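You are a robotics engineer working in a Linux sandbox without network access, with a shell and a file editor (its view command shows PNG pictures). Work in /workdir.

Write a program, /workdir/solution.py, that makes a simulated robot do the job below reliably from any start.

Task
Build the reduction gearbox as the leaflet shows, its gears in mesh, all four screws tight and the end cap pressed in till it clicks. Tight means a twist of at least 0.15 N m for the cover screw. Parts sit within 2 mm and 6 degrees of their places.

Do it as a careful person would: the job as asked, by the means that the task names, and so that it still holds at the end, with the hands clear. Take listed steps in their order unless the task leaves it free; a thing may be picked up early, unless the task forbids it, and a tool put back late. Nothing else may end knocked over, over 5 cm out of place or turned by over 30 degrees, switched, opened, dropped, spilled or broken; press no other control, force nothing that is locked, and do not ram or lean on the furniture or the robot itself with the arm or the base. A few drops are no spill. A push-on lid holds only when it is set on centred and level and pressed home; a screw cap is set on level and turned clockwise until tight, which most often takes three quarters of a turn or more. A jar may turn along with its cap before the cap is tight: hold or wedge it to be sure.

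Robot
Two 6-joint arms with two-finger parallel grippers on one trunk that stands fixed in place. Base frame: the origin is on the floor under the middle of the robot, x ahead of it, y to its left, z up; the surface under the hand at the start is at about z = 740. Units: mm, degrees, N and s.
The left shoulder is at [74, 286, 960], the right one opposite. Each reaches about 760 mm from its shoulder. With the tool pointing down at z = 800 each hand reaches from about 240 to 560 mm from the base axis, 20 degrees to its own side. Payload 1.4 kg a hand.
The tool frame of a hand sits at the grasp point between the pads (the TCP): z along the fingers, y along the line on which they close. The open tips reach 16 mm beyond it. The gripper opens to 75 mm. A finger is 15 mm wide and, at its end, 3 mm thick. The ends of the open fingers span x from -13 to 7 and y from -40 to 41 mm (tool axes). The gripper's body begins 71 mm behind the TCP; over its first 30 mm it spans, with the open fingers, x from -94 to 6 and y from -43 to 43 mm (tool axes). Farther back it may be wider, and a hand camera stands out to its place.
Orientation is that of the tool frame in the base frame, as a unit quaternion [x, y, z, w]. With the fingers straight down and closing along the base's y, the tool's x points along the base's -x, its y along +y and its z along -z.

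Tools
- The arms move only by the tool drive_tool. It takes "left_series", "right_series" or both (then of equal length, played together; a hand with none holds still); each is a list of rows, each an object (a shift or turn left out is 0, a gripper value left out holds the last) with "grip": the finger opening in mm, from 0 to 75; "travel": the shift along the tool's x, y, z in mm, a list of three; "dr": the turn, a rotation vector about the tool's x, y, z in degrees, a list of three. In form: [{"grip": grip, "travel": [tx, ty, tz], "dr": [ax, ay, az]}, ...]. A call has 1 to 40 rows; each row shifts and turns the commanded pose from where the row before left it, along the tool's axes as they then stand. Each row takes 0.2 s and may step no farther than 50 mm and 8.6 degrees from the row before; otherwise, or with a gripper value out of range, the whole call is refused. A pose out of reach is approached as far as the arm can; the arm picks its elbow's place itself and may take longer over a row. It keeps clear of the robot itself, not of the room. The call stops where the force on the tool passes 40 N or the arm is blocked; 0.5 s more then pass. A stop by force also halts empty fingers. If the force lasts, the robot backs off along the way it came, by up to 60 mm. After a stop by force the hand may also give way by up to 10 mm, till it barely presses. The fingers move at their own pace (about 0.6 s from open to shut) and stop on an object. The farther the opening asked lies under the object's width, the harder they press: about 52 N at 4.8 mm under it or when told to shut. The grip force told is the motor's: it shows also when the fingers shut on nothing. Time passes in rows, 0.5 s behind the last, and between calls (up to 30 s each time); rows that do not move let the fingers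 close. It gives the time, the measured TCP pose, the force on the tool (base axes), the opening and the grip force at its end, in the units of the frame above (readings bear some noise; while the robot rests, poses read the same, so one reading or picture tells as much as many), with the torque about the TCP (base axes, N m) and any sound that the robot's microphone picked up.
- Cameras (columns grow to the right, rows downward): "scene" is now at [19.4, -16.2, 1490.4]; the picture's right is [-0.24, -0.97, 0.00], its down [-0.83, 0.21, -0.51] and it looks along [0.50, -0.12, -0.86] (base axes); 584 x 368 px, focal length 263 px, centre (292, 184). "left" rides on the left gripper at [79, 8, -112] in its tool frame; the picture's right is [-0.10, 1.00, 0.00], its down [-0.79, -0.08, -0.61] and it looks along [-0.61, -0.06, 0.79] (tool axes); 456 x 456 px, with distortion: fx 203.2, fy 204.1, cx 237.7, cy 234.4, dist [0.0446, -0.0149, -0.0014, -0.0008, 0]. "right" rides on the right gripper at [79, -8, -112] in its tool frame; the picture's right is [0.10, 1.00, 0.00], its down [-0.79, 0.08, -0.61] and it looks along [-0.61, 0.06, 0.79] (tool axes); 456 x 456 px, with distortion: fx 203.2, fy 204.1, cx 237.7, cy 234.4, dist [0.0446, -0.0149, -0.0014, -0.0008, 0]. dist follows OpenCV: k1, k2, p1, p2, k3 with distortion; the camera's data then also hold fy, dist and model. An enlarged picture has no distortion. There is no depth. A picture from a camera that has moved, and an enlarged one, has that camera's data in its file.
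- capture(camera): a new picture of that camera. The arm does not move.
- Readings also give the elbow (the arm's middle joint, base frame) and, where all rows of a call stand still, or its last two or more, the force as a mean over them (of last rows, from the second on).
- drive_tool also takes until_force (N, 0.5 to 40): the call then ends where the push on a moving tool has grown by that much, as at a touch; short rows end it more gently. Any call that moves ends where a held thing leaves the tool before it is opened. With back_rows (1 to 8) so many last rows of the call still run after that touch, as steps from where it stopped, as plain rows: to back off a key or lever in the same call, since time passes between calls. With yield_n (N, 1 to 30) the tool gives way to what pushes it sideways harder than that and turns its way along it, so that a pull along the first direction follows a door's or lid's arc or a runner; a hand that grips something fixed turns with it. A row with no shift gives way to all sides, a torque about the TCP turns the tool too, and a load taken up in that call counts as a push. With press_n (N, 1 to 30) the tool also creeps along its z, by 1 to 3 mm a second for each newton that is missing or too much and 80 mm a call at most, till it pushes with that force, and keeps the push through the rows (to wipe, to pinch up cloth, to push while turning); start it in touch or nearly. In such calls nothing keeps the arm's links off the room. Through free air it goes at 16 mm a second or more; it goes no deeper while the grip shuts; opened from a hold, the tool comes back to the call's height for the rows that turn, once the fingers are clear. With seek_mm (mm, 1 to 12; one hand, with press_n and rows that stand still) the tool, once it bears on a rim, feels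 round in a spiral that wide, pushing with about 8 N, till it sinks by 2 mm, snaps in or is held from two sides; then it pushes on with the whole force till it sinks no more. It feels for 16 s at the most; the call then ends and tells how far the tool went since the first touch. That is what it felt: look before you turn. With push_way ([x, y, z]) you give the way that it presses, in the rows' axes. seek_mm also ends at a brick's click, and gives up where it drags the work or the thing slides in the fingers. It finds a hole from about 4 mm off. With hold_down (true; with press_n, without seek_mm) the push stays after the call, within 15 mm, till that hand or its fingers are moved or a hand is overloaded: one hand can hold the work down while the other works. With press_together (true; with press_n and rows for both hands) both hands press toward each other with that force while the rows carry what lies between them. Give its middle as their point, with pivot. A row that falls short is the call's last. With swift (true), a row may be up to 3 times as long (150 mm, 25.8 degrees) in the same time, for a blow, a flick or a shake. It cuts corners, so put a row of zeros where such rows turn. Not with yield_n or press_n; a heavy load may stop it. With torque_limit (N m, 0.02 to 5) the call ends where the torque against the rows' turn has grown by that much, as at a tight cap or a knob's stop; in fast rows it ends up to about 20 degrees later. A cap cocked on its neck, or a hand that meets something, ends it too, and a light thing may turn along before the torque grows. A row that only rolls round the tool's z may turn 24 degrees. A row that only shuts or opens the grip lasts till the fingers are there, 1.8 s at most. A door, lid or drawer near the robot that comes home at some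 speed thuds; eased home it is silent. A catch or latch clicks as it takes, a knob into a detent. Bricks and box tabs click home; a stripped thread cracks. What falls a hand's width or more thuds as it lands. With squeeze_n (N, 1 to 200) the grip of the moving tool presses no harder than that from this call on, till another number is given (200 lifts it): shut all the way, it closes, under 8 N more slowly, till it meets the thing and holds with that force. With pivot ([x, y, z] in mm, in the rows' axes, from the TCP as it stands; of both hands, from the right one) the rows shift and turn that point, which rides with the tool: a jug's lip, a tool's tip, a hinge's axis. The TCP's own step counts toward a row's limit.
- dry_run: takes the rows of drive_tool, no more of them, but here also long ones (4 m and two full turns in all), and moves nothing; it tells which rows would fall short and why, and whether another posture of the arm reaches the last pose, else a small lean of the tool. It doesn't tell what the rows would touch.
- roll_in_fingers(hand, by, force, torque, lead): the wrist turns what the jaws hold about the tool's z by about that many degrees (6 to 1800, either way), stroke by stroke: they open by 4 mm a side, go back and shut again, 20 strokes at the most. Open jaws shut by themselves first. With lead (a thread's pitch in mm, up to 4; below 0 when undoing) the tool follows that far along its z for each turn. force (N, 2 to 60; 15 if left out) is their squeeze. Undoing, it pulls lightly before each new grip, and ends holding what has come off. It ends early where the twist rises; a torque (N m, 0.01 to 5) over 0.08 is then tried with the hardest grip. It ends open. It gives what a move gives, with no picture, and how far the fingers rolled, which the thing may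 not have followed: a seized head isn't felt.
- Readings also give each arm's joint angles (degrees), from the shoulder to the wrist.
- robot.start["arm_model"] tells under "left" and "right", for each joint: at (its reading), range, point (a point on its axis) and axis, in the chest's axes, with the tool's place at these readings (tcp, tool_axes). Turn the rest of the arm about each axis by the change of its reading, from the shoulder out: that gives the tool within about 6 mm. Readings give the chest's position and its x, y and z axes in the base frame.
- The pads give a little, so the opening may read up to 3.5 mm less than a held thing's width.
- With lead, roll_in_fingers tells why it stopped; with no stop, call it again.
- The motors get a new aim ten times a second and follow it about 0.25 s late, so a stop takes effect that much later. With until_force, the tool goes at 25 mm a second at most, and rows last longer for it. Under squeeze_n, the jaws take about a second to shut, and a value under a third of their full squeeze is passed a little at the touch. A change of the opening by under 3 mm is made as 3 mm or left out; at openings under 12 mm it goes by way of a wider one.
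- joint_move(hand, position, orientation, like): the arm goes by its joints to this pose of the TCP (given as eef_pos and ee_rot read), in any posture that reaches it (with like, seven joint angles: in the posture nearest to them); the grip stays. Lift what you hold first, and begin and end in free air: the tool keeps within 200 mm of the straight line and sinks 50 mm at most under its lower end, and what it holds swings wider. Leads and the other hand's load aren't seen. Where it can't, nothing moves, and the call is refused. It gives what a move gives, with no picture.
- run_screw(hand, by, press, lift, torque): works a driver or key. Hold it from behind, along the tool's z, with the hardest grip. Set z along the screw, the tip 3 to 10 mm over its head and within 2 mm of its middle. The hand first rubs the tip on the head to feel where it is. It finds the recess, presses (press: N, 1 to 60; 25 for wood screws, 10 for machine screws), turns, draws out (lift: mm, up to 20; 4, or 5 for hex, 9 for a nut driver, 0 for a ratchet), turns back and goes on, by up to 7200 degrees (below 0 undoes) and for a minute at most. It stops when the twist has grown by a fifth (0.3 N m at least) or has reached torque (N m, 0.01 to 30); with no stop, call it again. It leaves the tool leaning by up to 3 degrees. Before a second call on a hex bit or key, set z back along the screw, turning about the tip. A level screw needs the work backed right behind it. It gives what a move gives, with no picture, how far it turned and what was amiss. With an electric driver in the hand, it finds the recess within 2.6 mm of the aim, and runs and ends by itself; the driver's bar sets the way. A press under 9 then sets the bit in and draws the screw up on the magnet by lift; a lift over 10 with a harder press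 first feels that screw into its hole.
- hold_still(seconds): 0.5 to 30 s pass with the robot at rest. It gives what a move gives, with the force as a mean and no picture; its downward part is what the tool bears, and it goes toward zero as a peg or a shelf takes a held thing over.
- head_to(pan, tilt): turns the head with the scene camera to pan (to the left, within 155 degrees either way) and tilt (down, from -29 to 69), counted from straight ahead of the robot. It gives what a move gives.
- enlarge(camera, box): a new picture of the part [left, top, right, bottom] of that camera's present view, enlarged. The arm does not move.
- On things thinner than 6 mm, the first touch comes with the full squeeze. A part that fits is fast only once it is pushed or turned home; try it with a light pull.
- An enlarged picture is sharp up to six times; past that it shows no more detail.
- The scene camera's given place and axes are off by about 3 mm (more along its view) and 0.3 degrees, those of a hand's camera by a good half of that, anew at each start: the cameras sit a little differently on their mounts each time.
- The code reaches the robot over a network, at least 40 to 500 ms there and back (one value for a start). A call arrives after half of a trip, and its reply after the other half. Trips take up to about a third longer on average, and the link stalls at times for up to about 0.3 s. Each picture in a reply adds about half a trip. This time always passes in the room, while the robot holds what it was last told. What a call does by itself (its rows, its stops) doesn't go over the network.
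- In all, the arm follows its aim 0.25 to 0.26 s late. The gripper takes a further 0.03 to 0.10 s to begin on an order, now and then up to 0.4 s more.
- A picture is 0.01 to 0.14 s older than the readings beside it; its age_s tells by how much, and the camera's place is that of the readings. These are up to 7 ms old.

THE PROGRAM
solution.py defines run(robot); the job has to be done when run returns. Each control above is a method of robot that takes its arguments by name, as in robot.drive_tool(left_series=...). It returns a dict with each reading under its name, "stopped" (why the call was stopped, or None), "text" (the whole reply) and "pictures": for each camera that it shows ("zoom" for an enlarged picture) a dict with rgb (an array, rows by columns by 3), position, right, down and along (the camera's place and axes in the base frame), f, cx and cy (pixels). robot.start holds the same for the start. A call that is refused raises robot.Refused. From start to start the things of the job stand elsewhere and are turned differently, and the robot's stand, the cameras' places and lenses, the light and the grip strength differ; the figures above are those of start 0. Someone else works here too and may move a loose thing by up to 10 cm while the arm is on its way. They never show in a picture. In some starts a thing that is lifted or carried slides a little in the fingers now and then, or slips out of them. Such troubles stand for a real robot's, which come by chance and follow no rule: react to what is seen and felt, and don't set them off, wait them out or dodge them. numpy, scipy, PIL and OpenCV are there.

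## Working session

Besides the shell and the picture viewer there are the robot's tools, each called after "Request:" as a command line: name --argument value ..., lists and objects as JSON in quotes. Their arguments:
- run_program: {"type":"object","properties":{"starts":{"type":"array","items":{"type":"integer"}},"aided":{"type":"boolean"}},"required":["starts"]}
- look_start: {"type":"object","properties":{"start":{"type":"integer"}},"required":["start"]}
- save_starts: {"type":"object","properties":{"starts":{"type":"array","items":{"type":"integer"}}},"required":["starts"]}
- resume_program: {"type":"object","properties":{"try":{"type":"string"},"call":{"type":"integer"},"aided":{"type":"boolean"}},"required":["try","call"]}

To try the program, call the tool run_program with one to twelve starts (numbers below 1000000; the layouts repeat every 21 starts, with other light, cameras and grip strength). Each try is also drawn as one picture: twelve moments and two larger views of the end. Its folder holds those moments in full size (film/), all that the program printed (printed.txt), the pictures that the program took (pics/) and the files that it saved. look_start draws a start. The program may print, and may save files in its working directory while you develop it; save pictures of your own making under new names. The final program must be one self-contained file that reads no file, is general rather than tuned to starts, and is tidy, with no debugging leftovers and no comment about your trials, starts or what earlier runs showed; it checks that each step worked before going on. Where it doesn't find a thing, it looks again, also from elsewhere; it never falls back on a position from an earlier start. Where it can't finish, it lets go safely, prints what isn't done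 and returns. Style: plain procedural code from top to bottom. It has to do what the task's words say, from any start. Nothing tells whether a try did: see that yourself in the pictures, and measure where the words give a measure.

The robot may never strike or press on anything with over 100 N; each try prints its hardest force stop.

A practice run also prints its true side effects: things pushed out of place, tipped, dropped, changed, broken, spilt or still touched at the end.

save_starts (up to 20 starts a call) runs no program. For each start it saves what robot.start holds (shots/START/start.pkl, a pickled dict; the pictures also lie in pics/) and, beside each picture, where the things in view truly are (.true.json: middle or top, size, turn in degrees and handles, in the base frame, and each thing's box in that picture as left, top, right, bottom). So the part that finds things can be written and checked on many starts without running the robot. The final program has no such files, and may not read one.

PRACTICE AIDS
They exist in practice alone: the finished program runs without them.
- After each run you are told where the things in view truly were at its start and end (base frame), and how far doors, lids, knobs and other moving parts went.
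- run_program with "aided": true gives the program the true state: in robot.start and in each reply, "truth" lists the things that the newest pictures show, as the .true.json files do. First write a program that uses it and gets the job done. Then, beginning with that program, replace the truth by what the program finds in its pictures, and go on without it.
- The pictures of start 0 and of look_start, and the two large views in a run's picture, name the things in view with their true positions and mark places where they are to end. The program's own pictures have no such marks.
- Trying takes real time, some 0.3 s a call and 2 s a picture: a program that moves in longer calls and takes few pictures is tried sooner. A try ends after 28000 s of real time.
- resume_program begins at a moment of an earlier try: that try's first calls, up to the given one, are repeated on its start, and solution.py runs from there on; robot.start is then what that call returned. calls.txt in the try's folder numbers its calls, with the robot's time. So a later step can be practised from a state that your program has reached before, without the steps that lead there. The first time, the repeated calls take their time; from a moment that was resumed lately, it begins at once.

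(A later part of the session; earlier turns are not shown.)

```bash
cd /workdir; cat src/1_base.py src/2_shapes.py
```

```text
"""Builds the reduction gearbox of the leaflet.

The head camera maps the bench. The hand cameras fit outline models of the parts, first to
calibrate the arms and then to guide every grasp and every insertion. Lengths are in mm, angles
in degrees, and a pose is a 4 x 4 matrix in the base frame.
"""
from contextlib import suppress

import cv2
import numpy as np
from numpy.linalg import inv, norm
from scipy.optimize import least_squares
from scipy.spatial.transform import Rotation

X, Y, Z = np.eye(3)
BENCH = 740.0
SIDE = {"left": 1, "right": -1}
LIMITS = np.array([[-148, 173], [-88, 118], [2, 175], [-88, 88], [2, 178], [-118, 118]], float)
STIFFNESS = np.radians([250, 250, 250, 11, 11, 9.5])   # of the joints, in N m a degree

state = {}   # the robot, its last readings and all that has been measured in this run


class Trouble(Exception):
    """A check has failed."""


def require(condition, trouble):
    if not condition:
        raise Trouble(trouble)


# ---------------------------------------------------------------- poses

def frame(place=(0, 0, 0), axes=np.eye(3)):
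    place, axes = np.asarray(place, float), np.asarray(axes, float)
    pose = np.zeros(np.broadcast_shapes(place.shape[:-1], axes.shape[:-2]) + (4, 4))
    pose[..., :3, :3], pose[..., :3, 3], pose[..., 3, 3] = axes, place, 1
    return pose


def turn(axis, degrees):
    """The pose (or poses) that turns about a unit axis."""
    vectors = np.radians(degrees)[..., None] * axis
    axes = Rotation.from_rotvec(vectors.reshape(-1, 3)).as_matrix()
    return frame(axes=axes.reshape(vectors.shape[:-1] + (3, 3)))


def twist(six):
    return frame(six[:3], Rotation.from_rotvec(six[3:], degrees=True).as_matrix())


def untwist(pose):
    return np.r_[pose[:3, 3], Rotation.from_matrix(pose[:3, :3]).as_rotvec(degrees=True)]


def apply(pose, points):
    """Points of a frame in the frame above; for several poses, one set of points for each."""
    shift = pose[..., None, :3, 3] if pose.ndim > 2 else pose[:3, 3]
    return np.asarray(points, float) @ np.swapaxes(pose[..., :3, :3], -1, -2) + shift


def raised(pose, height):
    return frame(np.asarray(height, float)[..., None] * Z) @ pose


def heading(vector):
    return np.degrees(np.arctan2(vector[..., 1], vector[..., 0]))


def lean(pose):
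    return np.degrees(np.arccos(np.clip(pose[..., 2, 2], -1, 1)))


def standing(x, y, yaw=0.0):
    return frame([x, y, BENCH]) @ turn(Z, yaw)


def pointing(azimuth, tilt):
    """Tool axes with a level closing line; the fingers lean from straight down toward the azimuth."""
    return turn(Z, azimuth) @ turn(Y, 180 - np.asarray(tilt, float))


# ---------------------------------------------------------------- kinematics

def arm_base(hand):
    return np.array([60, 300 * SIDE[hand], 960.0])


def forward(hand, joints):
    s, q = SIDE[hand], np.moveaxis(np.asarray(joints, float), -1, 0)
    return (frame(arm_base(hand)) @ turn(Z, -s * q[0]) @ frame([20, 0, 0]) @ turn(Y, q[1])
            @ frame([0, 0, 264]) @ turn(Y, q[2]) @ frame([-60, 0, 245]) @ turn(Y, q[3])
            @ frame([0, 0, 73.9]) @ turn(X, s * (90 - q[4])) @ turn(Z, -s * q[5]) @ frame([44.2, 0, 166.3]))


def inverse(hand, pose):
    """Joint angles for tool poses, and the room left to the nearest limit of reach or angle."""
    s, axes = SIDE[hand], pose[..., :3, :3]
    wrist = pose[..., :3, 3] - axes @ [44.2, 0, 166.3] - arm_base(hand)
    swing = heading(wrist)
    local = turn(Z, -swing)[..., :3, :3] @ axes
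    side = np.arcsin(np.clip(-local[..., 1, 2], -1, 1))
    pitch = np.arctan2(local[..., 0, 2], local[..., 2, 2]) % (2 * np.pi)
    roll = np.arctan2(local[..., 1, 0], local[..., 1, 1])
    out = np.hypot(wrist[..., 0], wrist[..., 1]) - 20 - 73.9 * np.sin(pitch)
    up = wrist[..., 2] - 73.9 * np.cos(pitch)
    span, forearm = np.hypot(out, up), np.hypot(60, 245)
    bend = np.arccos(np.clip((span ** 2 - 264 ** 2 - forearm ** 2) / (2 * 264 * forearm), -1, 1))
    shoulder = np.arctan2(out, up) - np.arctan2(forearm * np.sin(bend), 264 + forearm * np.cos(bend))
    elbow = bend + np.arctan2(60, 245)
    joints = np.degrees(np.stack([-s * np.radians(swing), shoulder, elbow, pitch - shoulder - elbow,
                                  np.pi / 2 - s * side, -s * roll], -1))
    angle_room = np.minimum(joints - LIMITS[:, 0], LIMITS[:, 1] - joints).min(-1)
    return joints, np.minimum(2 * angle_room, 264 + forearm - span)


def room(hand, pose):
    """How far tool poses are from the arm's limits, given the offsets of its joint readings."""
    joints, left = inverse(hand, pose)
    joints = joints - state["offsets"][hand]
    return np.minimum(left, 2 * np.minimum(joints - LIMITS[:, 0], LIMITS[:, 1] - joints).min(-1))


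def jacobian(hand, pose):
    """For each joint, the tool's shift in metres and its turn in radians for a radian of it."""
    joints = inverse(hand, pose)[0]
    here = forward(hand, joints)
    moves = np.array([untwist(inv(here) @ moved) for moved in forward(hand, joints + 0.01 * np.eye(6))])
    return np.c_[moves[:, :3] @ here[:3, :3].T * np.degrees(0.1), moves[:, 3:] @ here[:3, :3].T * 100]


def straining(hand, pose, load):
    """What to command so that the soft arm stands at a pose and exerts a force and a torque there."""
    return shifted_joints(hand, pose, jacobian(hand, pose) @ load / STIFFNESS)


# ---------------------------------------------------------------- readings and plain moves

def call(control, **arguments):
    try:
        reply = getattr(state["robot"], control)(**arguments)
    except state["robot"].Refused as refusal:
        raise Trouble(f"the robot has refused a call ({refusal})")
    state["read"].update(reply)
    state["heard"] += str(reply.get("heard", ""))
    return reply


def read_pose(hand):
    read = state["read"]
    return frame(read[hand + "_eef_pos"], Rotation.from_quat(read[hand + "_ee_rot"]).as_matrix())


def opening(hand):
    return state["read"][hand + "_opening"]


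def shifted_joints(hand, pose, offsets):
    joints = inverse(hand, pose)[0]
    return forward(hand, joints + offsets) @ inv(forward(hand, joints)) @ pose


def tool(hand):
    """Where the tool truly is."""
    return shifted_joints(hand, read_pose(hand), state["offsets"][hand])


def drive(hand, poses, grip=None, step=40.0, rest=0, start=None, **options):
    """Sets the fingers, takes the tool through the poses on straight lines, and rests for some rows. The
    rows count from where the tool is, which makes up for its lag, or else from a commanded start."""
    rows = [] if grip is None else [{"grip": float(np.clip(grip, 0, 75))}]
    here = read_pose(hand) if start is None else shifted_joints(hand, start, -state["offsets"][hand])
    for pose in poses:
        goal = shifted_joints(hand, pose, -state["offsets"][hand])
        shift, spin = goal[:3, 3] - here[:3, 3], untwist(inv(here) @ goal)[3:]
        count = int(max(norm(shift) / step, norm(spin) / (25 if options.get("swift") else 8))) + 1
        for _ in range(count):
            row = np.r_[shift @ here[:3, :3], spin] / count
            rows.append({"travel": row[:3].tolist(), "dr": row[3:].tolist()})
            here = here @ twist(row)
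    rows += [{} for _ in range(rest)]
    for first in range(0, len(rows), 40):
        reply = call("drive_tool", **{hand + "_series": rows[first:first + 40]}, **options)
        if reply["stopped"]:
            break
    return reply


def move(hand, poses, **options):
    """A drive that is meant to meet nothing hard and to lose nothing."""
    stopped = drive(hand, poses, rest=1, **options)["stopped"]
    require(not stopped, stopped)


def set_grip(hand, width, **options):
    return drive(hand, [], grip=width, **options)


# ---------------------------------------------------------------- shapes of the parts
# A block is (x, y, half length, half width, corner radius, bottom, top). A rim is the outline of a
# block at one height, with +1 where its inside is the brighter side, -1 the darker, 0 either.
# The two rims of a CHAMFER are easily mixed up, so they count only where they hide what is behind.

CHAMFER = 2
COUNTS = {"bearing": 6, "output": 1, "cluster": 1, "pinion": 1, "cover": 1, "screw": 4, "cap": 1}
SHAFTS = ("output", "cluster", "pinion")
FLANGE, POCKET_FLOOR = 49.0, 6.6
POCKETS = (-45, 0, 45)
SCREW_HOLES = [(x, y) for x in (-80, 80) for y in (-35, 35)]
DOWELS = [(30, 42.5), (-30, -42.5)]


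def disc(radius, bottom, top, x=0, y=0):
    return x, y, radius, radius, radius, bottom, top


def ring(radius, height, polarity=0, x=0, y=0):
    return x, y, radius, radius, radius, height, polarity


def outline(x, y, half_x, half_y, radius, height, step):
    """Points and counter-clockwise tangents round a rectangle with round corners."""
    points, normals = [], []
    for k, signs in enumerate(((1, 1), (-1, 1), (-1, -1), (1, -1))):
        corner = np.multiply(signs, [half_x - radius, half_y - radius])
        count = max(4, int(1.57 * radius / step))
        angles = (k + (np.arange(count) + 0.5) / count) * np.pi / 2
        normals.append(np.c_[np.cos(angles), np.sin(angles)])
        points.append(corner + radius * normals[-1])
        out = np.array([np.cos((k + 1) * np.pi / 2), np.sin((k + 1) * np.pi / 2)])
        along = np.arange(step / 2, 2 * abs(corner[k % 2]), step)
        normals.append(np.tile(out, (len(along), 1)))
        points.append(corner + radius * out + np.outer(along, [-out[1], out[0]]))
    points, normals = np.vstack(points) + [x, y], np.vstack(normals)
    level = np.zeros(len(points))
    return np.c_[points, level + height], np.c_[-normals[:, 1], normals[:, 0], level]


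def shape(blocks, rims, rods=(), hollows=(), step=1.0, dark=False):
    """An outline model. Rods show their two sides; of a dark thing only the silhouette counts."""
    lines = [outline(*rim[:6], step) for rim in rims]
    return {"blocks": blocks, "hollows": hollows, "rods": rods, "dark": dark,
            "points": np.vstack([points for points, _ in lines]),
            "tangents": np.vstack([tangents for _, tangents in lines]),
            "polarity": np.concatenate([[rim[6]] * len(line[0]) for rim, line in zip(rims, lines)])}


def shaft_shape(length, gears):
    """A shaft with gears, each given as (root radius, bottom, top) from the lowest up."""
    root, _, top = gears[-1]
    blocks = [disc(4.5, 0, length), disc(5.82, 1.4, length - 1.4), disc(8.55, 8, 45.5)]
    blocks += [disc(*gear) for gear in gears] + [disc(r + 4.4, low + 1.5, high - 2) for r, low, high in gears]
    rims = [ring(4.5, length), ring(5.82, length - 1.4), ring(8.55, 45.5), ring(root, top)]
    return shape(blocks, rims, [(5.82, 48.5, length - 2), (8.55, top + 1, 45), (8.55, 8.5, gears[0][1])])


SHAPES = {
    "housing": shape(
        [(0, 0, 94, 48, 13, 0, FLANGE)] + [disc(2.95, 0, 56.7, *at) for at in DOWELS],
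        [(0, 0, 94, 48, 13.2, FLANGE, 1), (0, 0, 82, 37, 34.4, FLANGE, -1)]
        + [ring(3.3, FLANGE, -1, *at) for at in SCREW_HOLES]
        + [ring(*size, x) for x in POCKETS for size in ((15.2, 13.5, -1), (14.1, POCKET_FLOOR, 1))],
        hollows=[(0, 0, 82, 37, 34.4, 13.5, 60)] + [disc(14.12, POCKET_FLOOR, 20, x) for x in POCKETS], step=2.0),
    "cover": shape(
        [(0, 0, 93.7, 47.8, 12.7, 0, 6.75), (0, 0, 92.7, 46.8, 12, 0, 7.9), (0, 0, 66, 21, 21, 0, 16.4),
         (0, 0, 64.6, 19.6, 19.6, 0, 18)],
        [(0, 0, *size, CHAMFER) for size in ((93.75, 47.8, 12.7, 0.35), (93.75, 47.8, 12.7, 6.75), (92.7, 46.8, 12, 7.9),
                                             (66, 21, 21, 16.4), (64.6, 19.6, 19.6, 18))]
        + [ring(4.11, 7.9, -1, *at) for at in SCREW_HOLES] + [ring(2.97, 7.9, 0, *at) for at in DOWELS]
        + [ring(*size, CHAMFER, x) for x in POCKETS for size in ((14.12, 16.8), (15.2, 18))],
        hollows=[disc(14.12, 6, 30, x) for x in POCKETS] + [disc(15.2, 16.8, 30, x) for x in POCKETS]
        + [disc(9.2, -5, 30, x) for x in POCKETS] + [disc(4.1, -5, 30, *at) for at in SCREW_HOLES], step=1.5),
    "bearing": shape([disc(14, 1, 6.9), disc(13, 0, 8)], [ring(8.2, 8), ring(11.88, 8)], step=0.7),
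    "cap": shape([disc(14, 0, 4), disc(17, 3.9, 10.8), disc(15.8, 4, 12)],
                 [ring(17, 10.8), ring(17, 3.9), ring(15.8, 12)], [(17, 4, 10.8)], dark=True),
    "screw": shape([disc(3.0, 0, 16), disc(3.8, 0.9, 16), disc(6.5, 16, 23.5), disc(6.0, 16, 24)],
                   [ring(3.0, 0), ring(3.8, 0.9), ring(6.5, 16), ring(6.5, 23.5), ring(6.0, 24)],
                   [(3.8, 1, 16), (6.5, 16, 23.5)], step=0.7, dark=True),
    "output": shaft_shape(80, [(26.5, 8.5, 21.1)]),
    "cluster": shaft_shape(55.5, [(13.05, 8.5, 21.1), (26.5, 24, 36.7)]),
    "pinion": shaft_shape(80, [(13.05, 24, 37)]),
}

# One finger's outline as the hand camera sees it, with y counted from the finger's inner face.
FINGER_EDGE = np.array([[6.28, 14.79, -30.04], [5.89, 7.59, -12.08], [5.66, 2.7, 16.15],
                        [4.99, 0.1, 15.39], [-6.12, -0.11, 14.41], [-28.46, 0.47, -11.46]])
# Its cross sections: z, x of the back, x of the front, thickness.
FINGER_CUTS = np.array([[-58, -94, 7, 25], [-43, -70, 7, 20], [-30, -49, 7, 15], [-12, -30, 6.5, 7.6],
                        [1, -19, 6.5, 5.4], [16, -6, 6, 2.7]])


def block_distance(points, block):
    x, y, half_x, half_y, radius, bottom, top = block
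    u, v = abs(points[..., 0] - x) - half_x + radius, abs(points[..., 1] - y) - half_y + radius
    flat = np.hypot(np.maximum(u, 0), np.maximum(v, 0)) + np.minimum(np.maximum(u, v), 0) - radius
    return np.maximum(flat, np.maximum(bottom - points[..., 2], points[..., 2] - top))


def distance(model, points):
    """Signed distance of points, given in the model's own frame, from its body."""
    if "parts" in model:
        return np.min([distance(part, apply(inv(seat), points)) for part, seat in model["parts"]], 0)
    gap = np.min([block_distance(points, block) for block in model["blocks"]], 0)
    for hollow in model["hollows"]:
        gap = np.maximum(gap, -block_distance(points, hollow))
    return gap


def gearbox_shape():
    """The outline model of the gearbox as far as it is built, in the housing's frame."""
    parts = [("housing", np.eye(4))] + state["built"]
    shown = ("cover" if "cover" in dict(parts) else "housing", "bearing")
    edged = [(SHAPES[kind], seat) for kind, seat in parts if kind in shown]
    return {"parts": [(SHAPES[kind], seat) for kind, seat in parts], "dark": False,
            "points": np.vstack([apply(seat, model["points"]) for model, seat in edged]),
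            "tangents": np.vstack([model["tangents"] @ seat[:3, :3].T for model, seat in edged]),
            "polarity": np.concatenate([model["polarity"] for model, _ in edged])}


def block_points(block, step):
    return np.vstack([outline(*block[:5], height, step)[0] for height in block[5:]])


def finger_points(width, side):
    """Points on the two faces of one finger, in the tool frame."""
    z = np.r_[-58:-10:8, -10:15:4, 16]
    back, front, thick = (np.interp(z, FINGER_CUTS[:, 0], FINGER_CUTS[:, k]) for k in (1, 2, 3))
    return np.vstack([np.c_[back + share * (front - back), side * (width / 2 + y), z]
                      for share in np.linspace(0, 1, 7) for y in (0 * z, thick)])


def both_fingers(width):
    return np.vstack([finger_points(width, 1), finger_points(width, -1)])


def body_blocks(hand):
    """The gripper's body, the wrist and the hand camera, in the tool frame."""
    return [(-44, 0, 51, 44, 5, -100, -58), (-44, 0, 36, 29, 5, -100, -58), (-44, 0, 21, 14, 5, -100, -58),
            disc(32, -170, -100, -44), (85, 8 * SIDE[hand], 15, 15, 2, -132, -102), (35, 0, 45, 8, 2, -126, -112)]


def body_points(hand):
    return np.vstack([block_points(block, 14) for block in body_blocks(hand)])
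```

```bash
cd /workdir; cat src/3_vision.py src/4_survey.py
```

```text
# ---------------------------------------------------------------- fitting outlines to pictures

def pixels(view, points):
    """Where points of the base frame lie in a view."""
    local = apply(inv(view["pose"]), points)
    return local[..., :2] / np.maximum(local[..., 2:], 1) * view["f"] + view["centre"]


def on_level(view, pixel, height):
    """The points at a height that lie behind pixels."""
    flat = (np.asarray(pixel, float) - view["centre"]) / view["f"]
    rays = np.concatenate([flat, np.ones_like(flat[..., :1])], -1) @ view["pose"][:3, :3].T
    eye = view["pose"][:3, 3]
    return eye + rays * (height - eye[2]) / np.minimum(rays[..., 2:], -1e-3)


def sample(image, at):
    flat = at.reshape(len(at), -1, 2).astype("f4")
    values = cv2.remap(image, flat[..., 0], flat[..., 1], cv2.INTER_LINEAR, borderMode=cv2.BORDER_REPLICATE)
    return values.reshape(at.shape[:-1] + image.shape[2:])


def as_view(picture):
    axes = np.column_stack([picture["right"], picture["down"], picture["along"]])
    rgb = cv2.GaussianBlur(np.asarray(picture["rgb"], "f4"), (0, 0), 0.7)
    return {"rgb": rgb, "f": picture["f"], "centre": np.array([picture["cx"], picture["cy"]]) - 0.5,
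            "pose": frame(picture["position"], Rotation.from_matrix(axes).as_matrix()),
            "free": np.ones(rgb.shape[:2], "f4")}


def hide(view, points):
    """Marks what lies behind the hull of these points as hidden in a view."""
    hull = cv2.convexHull(np.clip(pixels(view, points), -9000, 9000).astype("i4"))
    cv2.fillConvexPoly(view["free"], hull, 0)
    cv2.polylines(view["free"], [hull], True, 0, 7)


def hide_thing(view, kind, pose):
    for block in SHAPES[kind]["blocks"]:
        hide(view, apply(pose, block_points(block, 4)))


def enlarged(camera, whole, middle, share):
    """A picture of a share of a camera's whole view, round a pixel of it."""
    size = np.array(whole["rgb"].shape[1::-1], float)
    half = size / 2 * np.clip(share, 1 / 6, 1)
    middle = np.clip(middle, half, size - half)
    box = np.r_[middle - half, middle + half].tolist()
    return as_view(call("enlarge", camera=camera, box=box)["pictures"]["zoom"])


def zoom(camera, whole, points):
    at = pixels(whole, points)
    return enlarged(camera, whole, (at.min(0) + at.max(0)) / 2, (np.ptp(at, axis=0) / whole["rgb"].shape[1::-1]).max())


def camera_view(camera, points):
    """What a camera sees round the points, with the camera where it truly is and the hands marked as hidden."""
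    lens = state["lens"][camera]
    pose = tool(camera) @ state["mount"][camera] if camera in SIDE else state["head error"] @ lens["pose"]
    view = dict(zoom(camera, dict(lens, pose=pose), points), pose=pose)
    for hand in [camera] if camera in SIDE else SIDE:
        for side in (1, -1):
            finger = finger_points(opening(hand), side)
            for part in (finger[:, 2] >= -11, finger[:, 2] <= -9):
                hide(view, apply(tool(hand), finger[part]))
        for block in [(-44, 0, 51, 60, 5, -75, -56)] if camera == hand else body_blocks(hand):
            hide(view, apply(tool(hand), block_points(block, 20)))
    return view


def surround(model, pose, margin):
    """Points that enclose a thing with a margin."""
    points = apply(pose, model["points"][::3])
    return np.vstack([points + margin * way for way in (X, -X, Y, -Y)])


def visible_edges(view, model, pose):
    """The model's edge points that the camera can see, their pixels, normals there and polarities.
    A view may bring a map of the heights of other things that stand in its way."""
    eye = apply(inv(pose), view["pose"][:3, 3])
    points, tangents, polarity = [model["points"]], [model["tangents"]], [model["polarity"]]
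    for radius, bottom, top in model.get("rods", ()):
        z = np.arange(bottom + 0.5, top, 1.0)
        for side in (1, -1):
            angle = np.arctan2(eye[1], eye[0]) + side * np.arccos(min(radius / norm(eye[:2]), 1))
            points.append(np.c_[0 * z + radius * np.cos(angle), 0 * z + radius * np.sin(angle), z])
            tangents.append(np.tile(side * Z, (len(z), 1)))
            polarity.append(0 * z)
    points, tangents, polarity = np.vstack(points), np.vstack(tangents), np.concatenate(polarity)
    at = pixels(view, apply(pose, points))
    along = pixels(view, apply(pose, points + 0.1 * tangents)) - at
    normals = along[:, ::-1] * [-1, 1] / (norm(along, axis=1)[:, None] + 1e-12)
    keep, steps = np.ones(len(points), bool), np.r_[0.8, 1.6, 2.6, 4:30:2, 30:90:4]
    rays = (eye - points) / norm(eye - points, axis=1)[:, None]
    if "heights" in view:
        sights = apply(pose, points[:, None] + steps[:, None] * rays[:, None])
        keep &= (sights[..., 2] > look_up(view["heights"], sights) - 2.5).all(1)
    if "dark" in model:
        steps = np.r_[steps, -steps] if model["dark"] else steps
        keep &= distance(model, points[:, None] + steps[:, None] * rays[:, None]).min(1) > -0.05
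        chamfer = keep & (polarity == CHAMFER)
        keep[chamfer] = distance(model, points[chamfer, None] - steps[:4, None] * rays[chamfer, None]).min(1) > -0.05
        polarity = np.where(chamfer, 0, polarity)
        if model["dark"]:
            aside = 0.6 * np.c_[normals, 0 * polarity] @ (inv(pose) @ view["pose"])[:3, :3].T
            depth = distance(model, (points + aside)[:, None] + steps[:, None] * rays[:, None]).min(1)
            polarity = np.where(depth > 0, -1, 1)
    return points[keep], at[keep], normals[keep], polarity[keep]


def in_sight(view, at):
    inside = ((at > 3) & (at < np.array(view["rgb"].shape[1::-1]) - 4)).all(1)
    return inside & (sample(view["free"], at[:, None])[:, 0] > 0.5)


def nearest_edges(view, at, normals, polarity, reach):
    """Along each normal: the offset of the likeliest edge in the picture, and a weight for it."""
    offsets = np.arange(-reach - 1.5, reach + 1.6, 0.5)
    line = at[:, None] + offsets[:, None] * normals[:, None]
    profile = sum(sample(view["rgb"], line + k * normals[:, None, ::-1] * [-1, 1]) for k in (-1, 0, 1)) / 3
    slope, offsets = profile[:, 2:] - profile[:, :-2], offsets[1:-1]
    strength = norm(slope, axis=2) * (slope.sum(2) * polarity[:, None] <= 0)
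    peaks = (strength[:, 1:-1] >= strength[:, :-2]) & (strength[:, 1:-1] > strength[:, 2:])
    score = peaks * np.sqrt(strength[:, 1:-1]) * np.exp(-(offsets[1:-1] / reach) ** 2)
    rows, best = np.arange(len(at)), score.argmax(1) + 1
    before, peak, after = (strength[rows, best + k] for k in (-1, 0, 1))
    contrast = peak / (profile[rows, best + 1].mean(1) + 30) * (score.max(1) > 0)
    between = 0.25 * (before - after) / np.minimum(before - 2 * peak + after, -1e-6)
    return offsets[best] + np.clip(between, -0.5, 0.5), np.clip((contrast - 0.035) / 0.12, 0, 1)


def fit(view, model, pose, spread, reaches=(8, 5, 3, 2.5, 2.5)):
    """Refines a pose so that the model's edges meet the picture's, within a spread of six numbers
    along and about the model's axes. Gives the pose and the share of edge points that match."""
    start, stiffness = pose, np.diag(1 / np.square(spread))
    for reach in reaches:
        points, at, normals, polarity = visible_edges(view, model, pose)
        seen = in_sight(view, at)
        if seen.sum() < max(12, 0.25 * len(seen)):
            return start, 0.0
        points, at, normals, polarity = points[seen], at[seen], normals[seen], polarity[seen]
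        offsets, trust = nearest_edges(view, at, normals, polarity, reach)
        goals = at + offsets[:, None] * normals
        for _ in range(4):
            relative = inv(view["pose"]) @ pose
            local = apply(relative, points)
            errors = ((goals - pixels(view, apply(pose, points))) * normals).sum(1)
            slope = np.c_[normals, -(normals * local[:, :2]).sum(1) / local[:, 2]] * view["f"] / local[:, 2:]
            slope = slope @ relative[:3, :3]
            slope = np.c_[slope, np.radians(np.cross(points, slope))]
            weighted = slope.T * trust / (1 + (4 * errors / reach) ** 2) ** 2
            pull = weighted @ errors + stiffness @ untwist(inv(pose) @ start)
            pose = pose @ twist(np.linalg.solve(weighted @ slope + stiffness, pull))
    return pose, float(np.mean((abs(errors) < 1.2) & (trust > 0.1)))


def search(view, model, poses, span):
    """Slides each pose across the picture by up to span mm. Gives the best places, best first."""
    if "slopes" not in view:
        small = cv2.GaussianBlur(cv2.pyrDown(np.log(view["rgb"] + 30)), (0, 0), 0.8)
        shown = cv2.erode(cv2.resize(view["free"], small.shape[1::-1]), np.ones((3, 3)))
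        dx, dy = (cv2.Sobel(small, -1, k, 1 - k) / 8 * shown[..., None] for k in (1, 0))
        maps = []
        for angle in np.arange(16) * np.pi / 8:
            across, along = dx * np.cos(angle) + dy * np.sin(angle), dx * np.sin(angle) - dy * np.cos(angle)
            maps.append([np.clip(edge - 0.7 * abs(along).sum(2), 0, 0.2) for edge in (abs(across).sum(2), -across.sum(2))])
        view["slopes"] = np.array(maps)
    found = []
    for pose in poses:
        _, at, normals, polarity = visible_edges(view, model, pose)
        middle = apply(pose, model["points"].mean(0))
        depth = apply(inv(view["pose"]), middle)[2]
        far = int(span * view["f"] / depth / 2) + 1
        bins = np.round(heading(normals * np.where(polarity < 0, -1, 1)[:, None]) / 22.5).astype(int) % 16
        votes, (rows, columns) = np.zeros((2 * far + 1, 2 * far + 1), "f4"), view["slopes"].shape[2:]
        chosen = slice(None, None, len(at) // 200 + 1)
        for (u, v), way, sign in zip(np.round(at[chosen] / 2).astype(int) - far, bins[chosen], polarity[chosen]):
            left, top, right, bottom = max(u, 0), max(v, 0), min(u + 2 * far + 1, columns), min(v + 2 * far + 1, rows)
            if left < right and top < bottom:
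                votes[top - v:bottom - v, left - u:right - u] += view["slopes"][way, int(sign != 0), top:bottom, left:right]
        shift = 2 * (np.array(np.unravel_index(votes.argmax(), votes.shape))[::-1] - far)
        moved = on_level(view, pixels(view, middle) + shift, middle[2]) - middle
        found.append((votes.max() / max(len(bins[chosen]), 1), frame(moved) @ pose))
    return [pose for _, pose in sorted(found, key=lambda item: -item[0])]


def match(view, model, poses, span, spread, tries=3):
    """The best fit of a model near any of these poses, and its quality."""
    return max((fit(view, model, pose, spread) for pose in search(view, model, poses, span)[:tries]),
               key=lambda result: result[1])


# ---------------------------------------------------------------- the map of the bench
# The map is a view from the head straight down, with one pixel to a millimetre of the bench.

MAP_CORNER, MAP_SIZE = np.array([920, 700]), (740, 1400)
TILES = [(385, 370), (385, 0), (385, -390), (670, 390), (670, 0), (670, -410)]
RACK_TOP, RACK_SCREW_FOOT = BENCH + 13, BENCH + 4
RESTING_LEANS = {"bearing": (), "cap": (180,), "screw": (78, 180), "pinion": (63, 90, 105),
                 "output": (21, 90, 113), "cluster": (37, 46, 90, 143)}


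def cell(points):
    """Column and row in the map under points."""
    return (MAP_CORNER - np.asarray(points)[..., :2])[..., ::-1]


def look_up(grid, points):
    at = np.round(cell(points)).astype(int)
    return grid[np.clip(at[..., 1], 0, MAP_SIZE[0] - 1), np.clip(at[..., 0], 0, MAP_SIZE[1] - 1)]


def paint(grid, points, value, lower=False):
    """Raises (or lowers) the map to a value within the hull of the points."""
    hull = cv2.convexHull(np.clip(np.round(cell(points)), 0, np.array(MAP_SIZE[::-1]) - 1).astype("i4"))
    left, top, width, height = cv2.boundingRect(hull)
    inside = cv2.fillConvexPoly(np.zeros((height, width), "u1"), hull - np.int32([left, top]), 1) > 0
    part = grid[top:top + height, left:left + width]
    part[inside] = (np.minimum if lower else np.maximum)(part[inside], value)


def round_kernel(radius):
    return cv2.getStructuringElement(cv2.MORPH_ELLIPSE, (2 * radius + 1, 2 * radius + 1))


def blobs(mask, least, join=0):
    """The pixels of each connected patch of at least so many, largest first."""
    _, labels, stats, _ = cv2.connectedComponentsWithStats(cv2.dilate(mask.astype("u1"), round_kernel(join)))
    patches = [np.argwhere((labels == k) & mask)[:, ::-1] for k in np.flatnonzero(stats[:, 4] >= least) if k]
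    return sorted((patch for patch in patches if len(patch) >= least), key=len, reverse=True)


def stitch(tiles):
    eye = tiles[0]["pose"][:3, 3]
    view = {"f": eye[2] - BENCH, "centre": cell(eye), "pose": frame(eye, np.column_stack([-Y, -X, -Z])),
            "rgb": np.zeros(MAP_SIZE + (3,), "f4")}
    ground = on_level(view, np.indices(MAP_SIZE).transpose(1, 2, 0)[..., ::-1], BENCH)
    border = np.zeros(MAP_SIZE)
    for tile in tiles:
        at = pixels(tile, ground)
        inner = np.minimum(at, np.array(tile["rgb"].shape[1::-1]) - 1 - at).min(-1) * sample(tile["free"], at)
        view["rgb"][inner > border] = sample(tile["rgb"], at)[inner > border]
        border = np.maximum(border, inner)
    view["free"] = (border > 0).astype("f4")
    return view


def colours(view):
    """Masks of the colours that matter, judged against the mat's own colour."""
    logs, middle = np.log(view["rgb"] + 6), np.s_[220:560:4, 300:1100:4]
    usual = np.median(logs[middle][view["free"][middle] > 0], axis=0)
    red, green, blue = np.moveaxis(logs - usual, -1, 0)
    light, warm, cool = (red + green + blue) / 3, red - green, blue - green
    mat, fixture = (abs(warm - 0.02) < 0.12) & (abs(cool) < 0.09) & (light > -1.1), cool > 0.4
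    return {"mat": mat, "blue": fixture, "thing": ~mat & ~fixture, "black": ~fixture & (green < -0.85),
            "dark": ~mat & (cool < 0.55) & (green < -0.3),
            "red": (warm > 0.6) & (cool > -0.33 * warm), "brass": (warm > 0.4) & (cool < -0.33 * warm)}


def resting(kind, middle, leaning, azimuth, level=BENCH):
    """The pose of a thing that rests on a level with its middle over a point."""
    model = SHAPES[kind]
    centred = turn(Z, azimuth) @ turn(Y, leaning) @ frame([0, 0, -max(b[6] for b in model["blocks"]) / 2])
    lowest = min(apply(centred, block_points(block, 1))[:, 2].min() for block in model["blocks"])
    return frame([middle[0], middle[1], level - lowest]) @ centred


def resting_poses(kind, middle, level=BENCH):
    return [resting(kind, middle, leaning, azimuth, level) for leaning in RESTING_LEANS[kind]
            for azimuth in np.arange(0.0, 360, 360 if leaning == 180 else 20)]


def middle_of(kind, pose):
    return apply(pose, [0, 0, max(block[6] for block in SHAPES[kind]["blocks"]) / 2])


def rest_spread(kind, pose, height=1.0):
    """How freely a fit may move a resting thing, along and about its own axes."""
    if kind in ("housing", "cover"):
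        return 8, 8, height, 0.3 * height, 0.3 * height, 6
    if lean(pose) < 45 or lean(pose) > 170:
        tip = 4 if kind in SHAFTS or 2 < lean(pose) < 45 else 0.5
        return 6, 6, height, tip, tip, 0.01
    return height + 0.5, 6, 6, 10, 2 if kind == "screw" else 6, 0.01


def match_resting(view, kind, poses, span, height=1.0, tries=3):
    fits = [fit(view, SHAPES[kind], pose, rest_spread(kind, pose, height))
            for pose in search(view, SHAPES[kind], poses, span)[:tries]]
    return max(fits, key=lambda result: result[1])


def silhouette(view, blocks, pose):
    inside = np.zeros(view["free"].shape, "u1")
    for block in blocks:
        at = np.round(pixels(view, apply(pose, block_points(block, 2))))
        cv2.fillConvexPoly(inside, cv2.convexHull(at.astype("i4")), 1)
    return inside > 0


def hide_clutter(view, masks):
    """Hides the leaflet and all else that reaches the map's far border. Gives the mat and the clutter's heights."""
    bare = np.zeros(MAP_SIZE, "u1")
    patch = blobs(cv2.morphologyEx(masks["mat"].astype("u1"), cv2.MORPH_OPEN, round_kernel(3)) > 0, 1)[0]
    bare[tuple(patch.T[::-1])] = 1
    mat = cv2.fillConvexPoly(np.zeros(MAP_SIZE, "u1"), cv2.convexHull(patch.astype("i4")), 1)
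    solid = cv2.morphologyEx(((1 - bare) * view["free"]).astype("u1"), cv2.MORPH_OPEN, np.ones((41, 41)))
    labels = cv2.connectedComponents(solid)[1]
    clutter = cv2.dilate((np.isin(labels, labels[:40]) * solid).astype("u1") * mat, round_kernel(6))
    view["free"] *= (1 - clutter) * mat
    return (mat > 0) & (clutter == 0), BENCH + np.minimum(4 * cv2.distanceTransform(clutter, cv2.DIST_L2, 3), 300)


def add_fixtures(view, masks, heights):
    """Enters the key, its stand and the racks in the heights, and hides their fittings. Gives the racks' tops."""
    for patch in blobs(masks["red"] & (view["free"] > 0), 700):
        bar = on_level(view, patch, BENCH + 100)
        paint(heights, bar, BENCH + 114)
        hide(view, bar)
    racks = np.zeros(MAP_SIZE, "u1")
    for patch in blobs(masks["blue"] & (view["free"] > 0), 900, join=6):
        top = RACK_TOP if np.ptp(patch[:, 0]) > 110 else BENCH + 40
        low, high = np.zeros(MAP_SIZE, "u1"), np.zeros(MAP_SIZE, "u1")
        paint(low, on_level(view, patch, BENCH), 1)
        paint(high, on_level(view, patch, top - 3), 1)
        heights[(low & high) > 0] = np.maximum(heights[(low & high) > 0], top)
        if top == RACK_TOP:
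            racks |= low
        else:
            hide(view, on_level(view, patch, BENCH))
    return racks > 0


def find_slab(view, model):
    """Where the gearbox or the loose cover stands on the bench, or None."""
    poses = [standing(560, -60, yaw) for yaw in np.arange(0, 180, 4.0)]
    pose, quality = match(view, model, poses, 480, (8, 8, 3, 1, 1, 6))
    return standing(*pose[:2, 3], heading(pose[:3, 0])) if quality > 0.35 else None


def find_bearings(view, masks):
    radius = np.hypot(*np.indices((35, 35)) - 17)
    seal = ((radius > 8.5) & (radius < 12.3)).astype("f4")
    pattern = (seal - 1.5 * (radius < 6.5) - 0.5 * (radius > 14.5)) / seal.sum()
    votes = cv2.filter2D(masks["red"] * view["free"], -1, pattern.astype("f4"))
    found = []
    while votes.max() > 0.2:
        row, column = np.unravel_index(votes.argmax(), votes.shape)
        found.append(standing(*on_level(view, [column, row], BENCH + 8)[:2]))
        cv2.circle(votes, (int(column), int(row)), 22, 0, -1)
    return found


def find_round(view, masks, kind, patch, racks):
    """The best pose of a round part at a patch of the map, upright or as it may lie, and a score for it."""
    mine = np.zeros(MAP_SIZE, bool)
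    mine[tuple(patch.T[::-1])] = True
    middle = on_level(view, patch.mean(0), BENCH + {"cap": 9, "screw": 7}.get(kind, 24))
    span = 8 if kind in ("cap", "screw") else 22

    def scored(pose, quality):
        blocks = SHAPES[kind]["blocks"]
        core = silhouette(view, [max(blocks, key=lambda block: block[2])], pose)
        filled = 1 - (core & masks["mat"]).sum() / max(core.sum(), 1)
        if kind == "screw":
            filled *= min(1, (core & masks["black"]).sum() / max(core.sum(), 1) / (0.2 if lean(pose) < 45 else 0.6))
        return pose, quality * filled * ((silhouette(view, blocks, pose) & mine).sum() / len(patch)) ** 0.5

    fits = [(None, 0.0)]
    if kind != "screw":
        fits.append(scored(*match_resting(view, kind, [standing(*middle[:2])], span)))
    elif racks[mine].mean() > 0.6:
        foot = frame([*on_level(view, patch.mean(0), RACK_SCREW_FOOT + 19)[:2], RACK_SCREW_FOOT])
        return scored(*match_resting(dict(view, heights=np.full(MAP_SIZE, RACK_TOP + 2)), kind, [foot], span))
    if fits[-1][1] < 0.62:
        for pose in search(view, SHAPES[kind], resting_poses(kind, middle), span)[:6]:
            pose, score = scored(*fit(view, SHAPES[kind], pose, rest_spread(kind, pose)))
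            fits.append((pose, score - 0.1 * (kind != "screw" or lean(pose) > 170)))
    return max(fits, key=lambda result: result[1])


def find_loose(view, masks, wanted, racks):
    """The round parts that the map shows; wanted tells how many of each kind there should be."""
    found = []

    def add(kind, pose):
        found.append({"kind": kind, "pose": pose})
        hide_thing(view, kind, pose)

    def likely(kind, pose):
        return not any(kind == other and norm(pose[:2, 3] - place[:2]) < 15 for other, place in state["ruled out"])

    for pose in [pose for pose in find_bearings(view, masks) if likely("bearing", pose)][:wanted["bearing"]]:
        add("bearing", pose)
    for kind, colour, least, most in (("cluster", "brass", 500, 9000), ("output", "thing", 1600, 9000),
                                      ("cap", "dark", 500, 1900), ("pinion", "thing", 300, 3000),
                                      ("screw", "dark", 60, 700)):
        mask = cv2.morphologyEx((masks[colour] * view["free"]).astype("u1"), cv2.MORPH_OPEN, round_kernel(3)) > 0
        patches = [patch for patch in blobs(mask, least, join=3 * (colour == "thing"))
                   if len(patch) < most and max(norm(patch.mean(0) - cell(arm_base(hand))) < 790 for hand in SIDE)]
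        fits = [find_round(view, masks, kind, patch, racks) for patch in patches[:10 * bool(wanted[kind])]]
        fits = [(pose, score) for pose, score in fits if score > 0.35 and likely(kind, pose)]
        for pose, _ in sorted(fits, key=lambda result: -result[1])[:wanted[kind]]:
            add(kind, pose)
    return found
```

```bash
cd /workdir; cat src/5_motion.py; cat src/9_run.py
```

```text
# ---------------------------------------------------------------- keeping clear

MARGINS = {1: np.inf, 3: 3.0, 6: 1.0, 12: 0.3}   # what it costs a grasp to come so near to something


def built():
    """The kinds and poses of the parts that are in the gearbox so far."""
    return [(kind, state["housing"]["pose"] @ seat) for kind, seat in state["built"]]


def obstacles(*spared):
    """Maps of the heights of everything but some things, as they are and widened by each margin."""
    heights = state["fixtures"].copy()
    things = [(thing["kind"], thing["pose"]) for thing in state["things"] if id(thing) not in map(id, spared)] + built()
    for kind, pose in sorted(things, key=lambda item: not SHAPES[item[0]]["hollows"]):
        for block in SHAPES[kind]["blocks"]:
            points = apply(pose, block_points(block, 3))
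            paint(heights, points, points[:, 2].max())
        for hollow in SHAPES[kind]["hollows"]:
            paint(heights, apply(pose, block_points(hollow, 3)), pose[2, 3] + max(hollow[5], 0), lower=True)
    return {margin: cv2.dilate(heights, round_kernel(margin)) for margin in (0, *MARGINS)}


def clearance(heights, poses, points):
    """For each pose, by how much the points of its frame stay above a map."""
    places = apply(poses, points)
    return (places[..., 2] - look_up(heights, places)).min(-1)


def crowding(maps, poses, points):
    """For each pose, the cost of how near the points of its frame come to other things."""
    cost = np.zeros(poses.shape[:-2])
    near = cost == 0
    for margin, price in sorted(MARGINS.items(), reverse=True):
        near[near] = clearance(maps[margin], poses[near], points) < 0
        cost[near] += price
    return cost


def hand_points(hand):
    """Points on the hand and on what it holds, in the tool frame."""
    points = [both_fingers(opening(hand)), body_points(hand)]
    if state["held"][hand]:
        thing, grasp = state["held"][hand]
        points += [apply(inv(grasp), block_points(block, 8)) for block in SHAPES[thing["kind"]]["blocks"]]
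    return np.vstack(points)


def route(hand, goal):
    """Tool poses up, across at the lowest level that clears everything, and down to the goal."""
    start, points = tool(hand), hand_points(hand)
    heights = obstacles(state["held"][hand] and state["held"][hand][0])[12]
    for level in np.arange(BENCH + 40, BENCH + 300, 15):
        ends = np.array([raised(pose, max(0, level - pose[2, 3])) for pose in (start, goal)])
        joints = np.clip(inverse(hand, ends)[0], LIMITS[:, 0] + [0, 0, 18, 0, 0, 0] + 1, LIMITS[:, 1] - 1)
        if clearance(heights, forward(hand, np.linspace(*joints, 50)), points).min() > 14:
            break
    path = forward(hand, np.linspace(*joints, 50))
    steps = inv(path[:-1]) @ path[1:]
    pace = max(max(norm(six[:3]) / 44, norm(six[3:]) / 7.8) for six in map(untwist, steps))
    return list(forward(hand, np.linspace(*joints, int(49 * pace) + 2))) + [goal]


def travel(hand, goal, grip=None):
    """Takes a hand to a pose in free air, with the other arm out of its way."""
    for other in SIDE:
        if other != hand:
            park(other)
    state["parked"].discard(hand)
    move(hand, route(hand, goal), grip=grip, step=45)


def park(hand):
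    if hand not in state["parked"]:
        rest = frame([90, 570 * SIDE[hand], 1000]) @ pointing(83 * SIDE[hand], 0)
        drive(hand, route(hand, rest), step=45)
        state["parked"].add(hand)


def viewpoints(hand, target, ranges=(90, 140)):
    """Free tool poses from which the hand camera looks steeply at a point, past the fingers."""
    azimuth = heading(target - arm_base(hand))
    poses = np.array([frame(target) @ pointing(azimuth + aside, tilt) @ frame([-ahead, 0, -far]) for far in ranges
                      for tilt, ahead in ((0, -20), (15, -10), (-20, -20), (30, 10), (45, 35))
                      for aside in (0, 25, -25, 50, -50, 80, -80)])
    return poses[(room(hand, poses) > 10) & (clearance(obstacles()[12], poses, hand_points(hand)) > 25)]


# ---------------------------------------------------------------- calibration

SIGHTINGS = 4   # of the housing, for each arm


def calibrate_camera(hand):
    """Finds where the hand camera sits on the gripper, from the outline of the open fingers."""
    points, tangents = [], []
    for side in (1, -1):
        corners = (FINGER_EDGE + Y * opening(hand) / 2) * [1, side, 1]
        for a, b in zip(corners, corners[1:]):
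            shares = np.linspace(0.12, 0.88, 24) if norm(b - a) > 5 else np.linspace(0.3, 0.7, 4)
            points.append(a + np.outer(shares, b - a))
            tangents.append(np.tile(side * (b - a) / norm(b - a), (len(shares), 1)))
    model = {"points": np.vstack(points), "tangents": np.vstack(tangents), "polarity": -np.ones(len(np.vstack(points)))}
    lens = dict(state["lens"][hand], pose=state["mount"][hand])
    view = dict(zoom(hand, lens, model["points"] * [1, 1.15, 1]), pose=lens["pose"])
    pose, quality = fit(view, model, np.eye(4), (2, 2, 2, 0.12, 0.12, 0.12), reaches=(14, 12, 8, 5, 3, 2.5))
    if quality > 0.5:
        state["mount"][hand] = inv(pose) @ lens["pose"]
    return quality > 0.5


def solve_offsets(sightings):
    """Finds the offsets of the joint readings and the housing's pose that agree best with the
    sightings. Gives how far each sighting is off then, in units of the usual scatter."""
    guess, before = state["housing"]["pose"], np.ravel([state["offsets"][hand] for hand in SIDE])

    def unpack(numbers):
        return dict(zip(SIDE, numbers[3:].reshape(2, 6))), guess @ twist(np.r_[numbers[:2], 0, 0, 0, numbers[2]])

    def errors(numbers):
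        offsets, housing = unpack(numbers)
        misses = [untwist(inv(housing) @ shifted_joints(hand, read, offsets[hand]) @ seen)
                  for hand, read, seen in sightings]
        return np.r_[(np.array(misses) / [1, 1, 1.3, 0.35, 0.35, 0.25]).ravel(), numbers[:3] / [5, 5, 1], numbers[3:] / 1.7]

    solution = least_squares(errors, np.r_[0, 0, 0, before], loss="soft_l1")
    state["offsets"], pose = unpack(solution.x)
    return pose, abs(solution.fun[:-15]).reshape(-1, 6).max(1)


def calibrate_arms():
    """Looks at the housing from several postures of each arm that can get there. Gives its pose."""
    sightings, pose = [], state["housing"]["pose"]
    state["ready"], views = set(), {hand: viewpoints(hand, apply(pose, Z * FLANGE)) for hand in SIDE}
    for hand, poses in views.items():
        if len(poses) < np.clip(max(map(len, views.values())), SIGHTINGS, 12):
            continue
        joints, order = inverse(hand, poses)[0], [0]
        while len(order) < SIGHTINGS:
            order.append(norm((joints[:, None] - joints[order]) / [1, 1, 1, 1, 1, 2], axis=2).min(1).argmax())
        for count, index in enumerate(sorted(order, key=lambda k: joints[k, 5])):
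            travel(hand, poses[index], grip=75)
            if hand not in state["mounted"] and calibrate_camera(hand):
                state["mounted"].add(hand)
            view = camera_view(hand, surround(SHAPES["housing"], pose, 25 if count else 55))
            guesses = [pose @ frame(Z * rise) @ turn(Z, yaw) for rise in (0, -12, 12) for yaw in (0, -4, 4)]
            seen, _ = match(view, SHAPES["housing"], guesses, 25 if count else 55, (15, 15, 15, 4, 4, 4))
            seen, quality = fit(view, SHAPES["housing"], seen, (15, 15, 15, 4, 4, 4))
            if quality > 0.55:
                sightings.append((hand, read_pose(hand), inv(tool(hand)) @ seen))
                pose, misses = solve_offsets(sightings)
        agreeing = sightings and sum(misses[[seen[0] == hand for seen in sightings]] < 4)
        require(agreeing and agreeing >= SIGHTINGS - 1, "the sightings of the housing disagree")
        state["ready"].add(hand)
    require(state["ready"], "the housing is out of reach")
    return pose


# ---------------------------------------------------------------- surveying

def head_tiles():
    for hand in SIDE:
        park(hand)
    whole = state["lens"]["scene"]
    return [enlarged("scene", whole, pixels(whole, [x, y, BENCH]), whole["f"] / 950) for x, y in TILES]


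def loose(kind):
    """The things of a kind that aren't built in yet, the nearest to the gearbox first."""
    return sorted((thing for thing in state["things"] if thing["kind"] == kind),
                  key=lambda thing: norm((thing["pose"] - state["housing"]["pose"])[:2, 3]))


def wanted():
    """How many parts of each kind are still to be built in."""
    return {kind: count - [other for other, _ in state["built"]].count(kind) for kind, count in COUNTS.items()}


def on_gearbox(thing):
    place = apply(inv(state["housing"]["pose"]), thing["pose"][:3, 3])
    return place[2] > 4 and abs(place[0]) < 94 and abs(place[1]) < 48


def survey(tiles):
    """Maps the bench anew from the head camera's pictures. Parts known to lie on the gearbox are kept."""
    view = stitch([dict(tile, pose=state["head error"] @ tile["pose"]) for tile in tiles])
    masks, housing = colours(view), state["housing"]
    covered = any(thing["kind"] == "cover" and on_gearbox(thing) for thing in state["things"])
    pose = None if covered else find_slab(view, gearbox_shape())
    if pose is not None:
        housing["pose"] = pose if pose[:3, 0] @ housing["pose"][:3, 0] > 0 else pose @ turn(Z, 180)
    things = [thing for thing in state["things"] if thing is not housing and on_gearbox(thing)] + [housing]
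    for kind, pose in [(thing["kind"], thing["pose"]) for thing in things] + built():
        hide_thing(view, kind, pose)
    missing = {kind: count - [thing["kind"] for thing in things].count(kind) for kind, count in wanted().items()}
    pose = find_slab(view, SHAPES["cover"]) if missing["cover"] else None
    if pose is not None:
        things.append({"kind": "cover", "pose": pose})
        hide_thing(view, "cover", pose)
    state["mat"], state["fixtures"] = hide_clutter(view, masks)
    racks = add_fixtures(view, masks, state["fixtures"])
    state["things"] = things + find_loose(view, masks, missing, racks)


def calibrate():
    """Maps the bench, calibrates the arms on the housing, and fits the head camera to them."""
    tiles = head_tiles()
    survey(tiles)
    view = camera_view("scene", surround(SHAPES["housing"], state["housing"]["pose"], 25))
    seen, quality = match(view, SHAPES["housing"], [state["housing"]["pose"]], 15, (20, 20, 20, 3, 3, 3))
    require(quality > 0.5, "the housing isn't found")
    correction = calibrate_arms() @ inv(seen)
    require(norm(apply(correction, seen[:3, 3]) - seen[:3, 3]) < 35, "the housing has been moved")
    state["head error"] = correction @ state["head error"]
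    survey(tiles)


def scan(kind):
    """Searches the bench with the hand cameras for parts of a kind that the head camera doesn't see."""
    state["ruled out"] = []
    for hand in sorted(state["ready"], key=lambda hand: (hand == "left") == (kind in ("screw", "cap", "cover"))):
        for x, y in ((440, 190), (560, 330), (460, 470), (580, 60)):
            missing = wanted()[kind] - len(loose(kind))
            spot = np.array([x, y * SIDE[hand], BENCH])
            poses = viewpoints(hand, spot, ranges=(190, 150))
            if missing <= 0 or not len(poses):
                continue
            travel(hand, poses[0], grip=75)
            view = stitch([camera_view(hand, spot + 150 * np.array([X, -X, Y, -Y]))])
            masks = colours(view)
            view["free"] *= state["mat"]
            for other in [(thing["kind"], thing["pose"]) for thing in state["things"]] + built():
                hide_thing(view, *other)
            racks = add_fixtures(view, masks, state["fixtures"].copy())
            state["things"] += find_loose(view, masks, dict(dict.fromkeys(COUNTS, 0), **{kind: missing}), racks)


def wake(robot):
    """Takes note of the cameras, and turns the head to the bench."""
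    state.update(robot=robot, read=dict(robot.start), heard="", things=[], built=[], shunned=[], parked=set(),
                 mounted=set(), ready=set(), housing={"kind": "housing", "pose": standing(500, 0, 90)},
                 held=dict.fromkeys(SIDE), offsets=dict.fromkeys(SIDE, np.zeros(6)),
                 fixtures=np.full(MAP_SIZE, BENCH + 120, "f4"))
    state["head error"], state["ruled out"] = np.eye(4), []
    state["lens"] = {hand: as_view(robot.start["pictures"][hand]) for hand in SIDE}
    state["mount"] = {hand: inv(read_pose(hand)) @ state["lens"][hand]["pose"] for hand in SIDE}
    call("head_to", pan=0, tilt=58)
    state["lens"]["scene"] = as_view(call("capture", camera="scene")["pictures"]["scene"])


def run(robot):
    def seats(height, *places):
        return [frame([x, y, height]) for x, y in places]

    ends = (POCKETS[0], 0), (POCKETS[2], 0)
    steps = [("housing", prepare)]
    steps += [("floor bearing", install, "bearing", seats(POCKET_FLOOR, (x, 0)), DESCENTS["floor bearing"]) for x in POCKETS]
    steps += [("output shaft", install, "output", seats(POCKET_FLOOR, *ends), DESCENTS["shaft"]),
              ("cluster gear", install, "cluster", seats(POCKET_FLOOR, (0, 0)), DESCENTS["shaft"]),
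              ("input pinion", install, "pinion", seats(POCKET_FLOOR, *ends), DESCENTS["shaft"]),
              ("cover", install, "cover", seats(FLANGE, (0, 0)), DESCENTS["cover"])]
    steps += [("cover bearing", install, "bearing", seats(FLANGE + 6, (x, 0)), DESCENTS["end bearing" if x else "middle bearing"])
              for x in POCKETS]
    steps += [("screw", install, "screw", seats(FLANGE - THREAD, hole), DESCENTS["screw"]) for hole in SCREW_HOLES]
    steps += [("end cap", install, "cap", seats(FLANGE + 14, (0, 0)), DESCENTS["cap"])]

    wake(robot)
    while steps:
        trouble = persist(*steps[0][1:])
        if trouble:
            print(f"Stopped because {trouble}. Not done: {', '.join(step[0] for step in steps)}.")
            break
        del steps[0]
    for hand in SIDE:
        with suppress(Trouble):
            park(hand)
```

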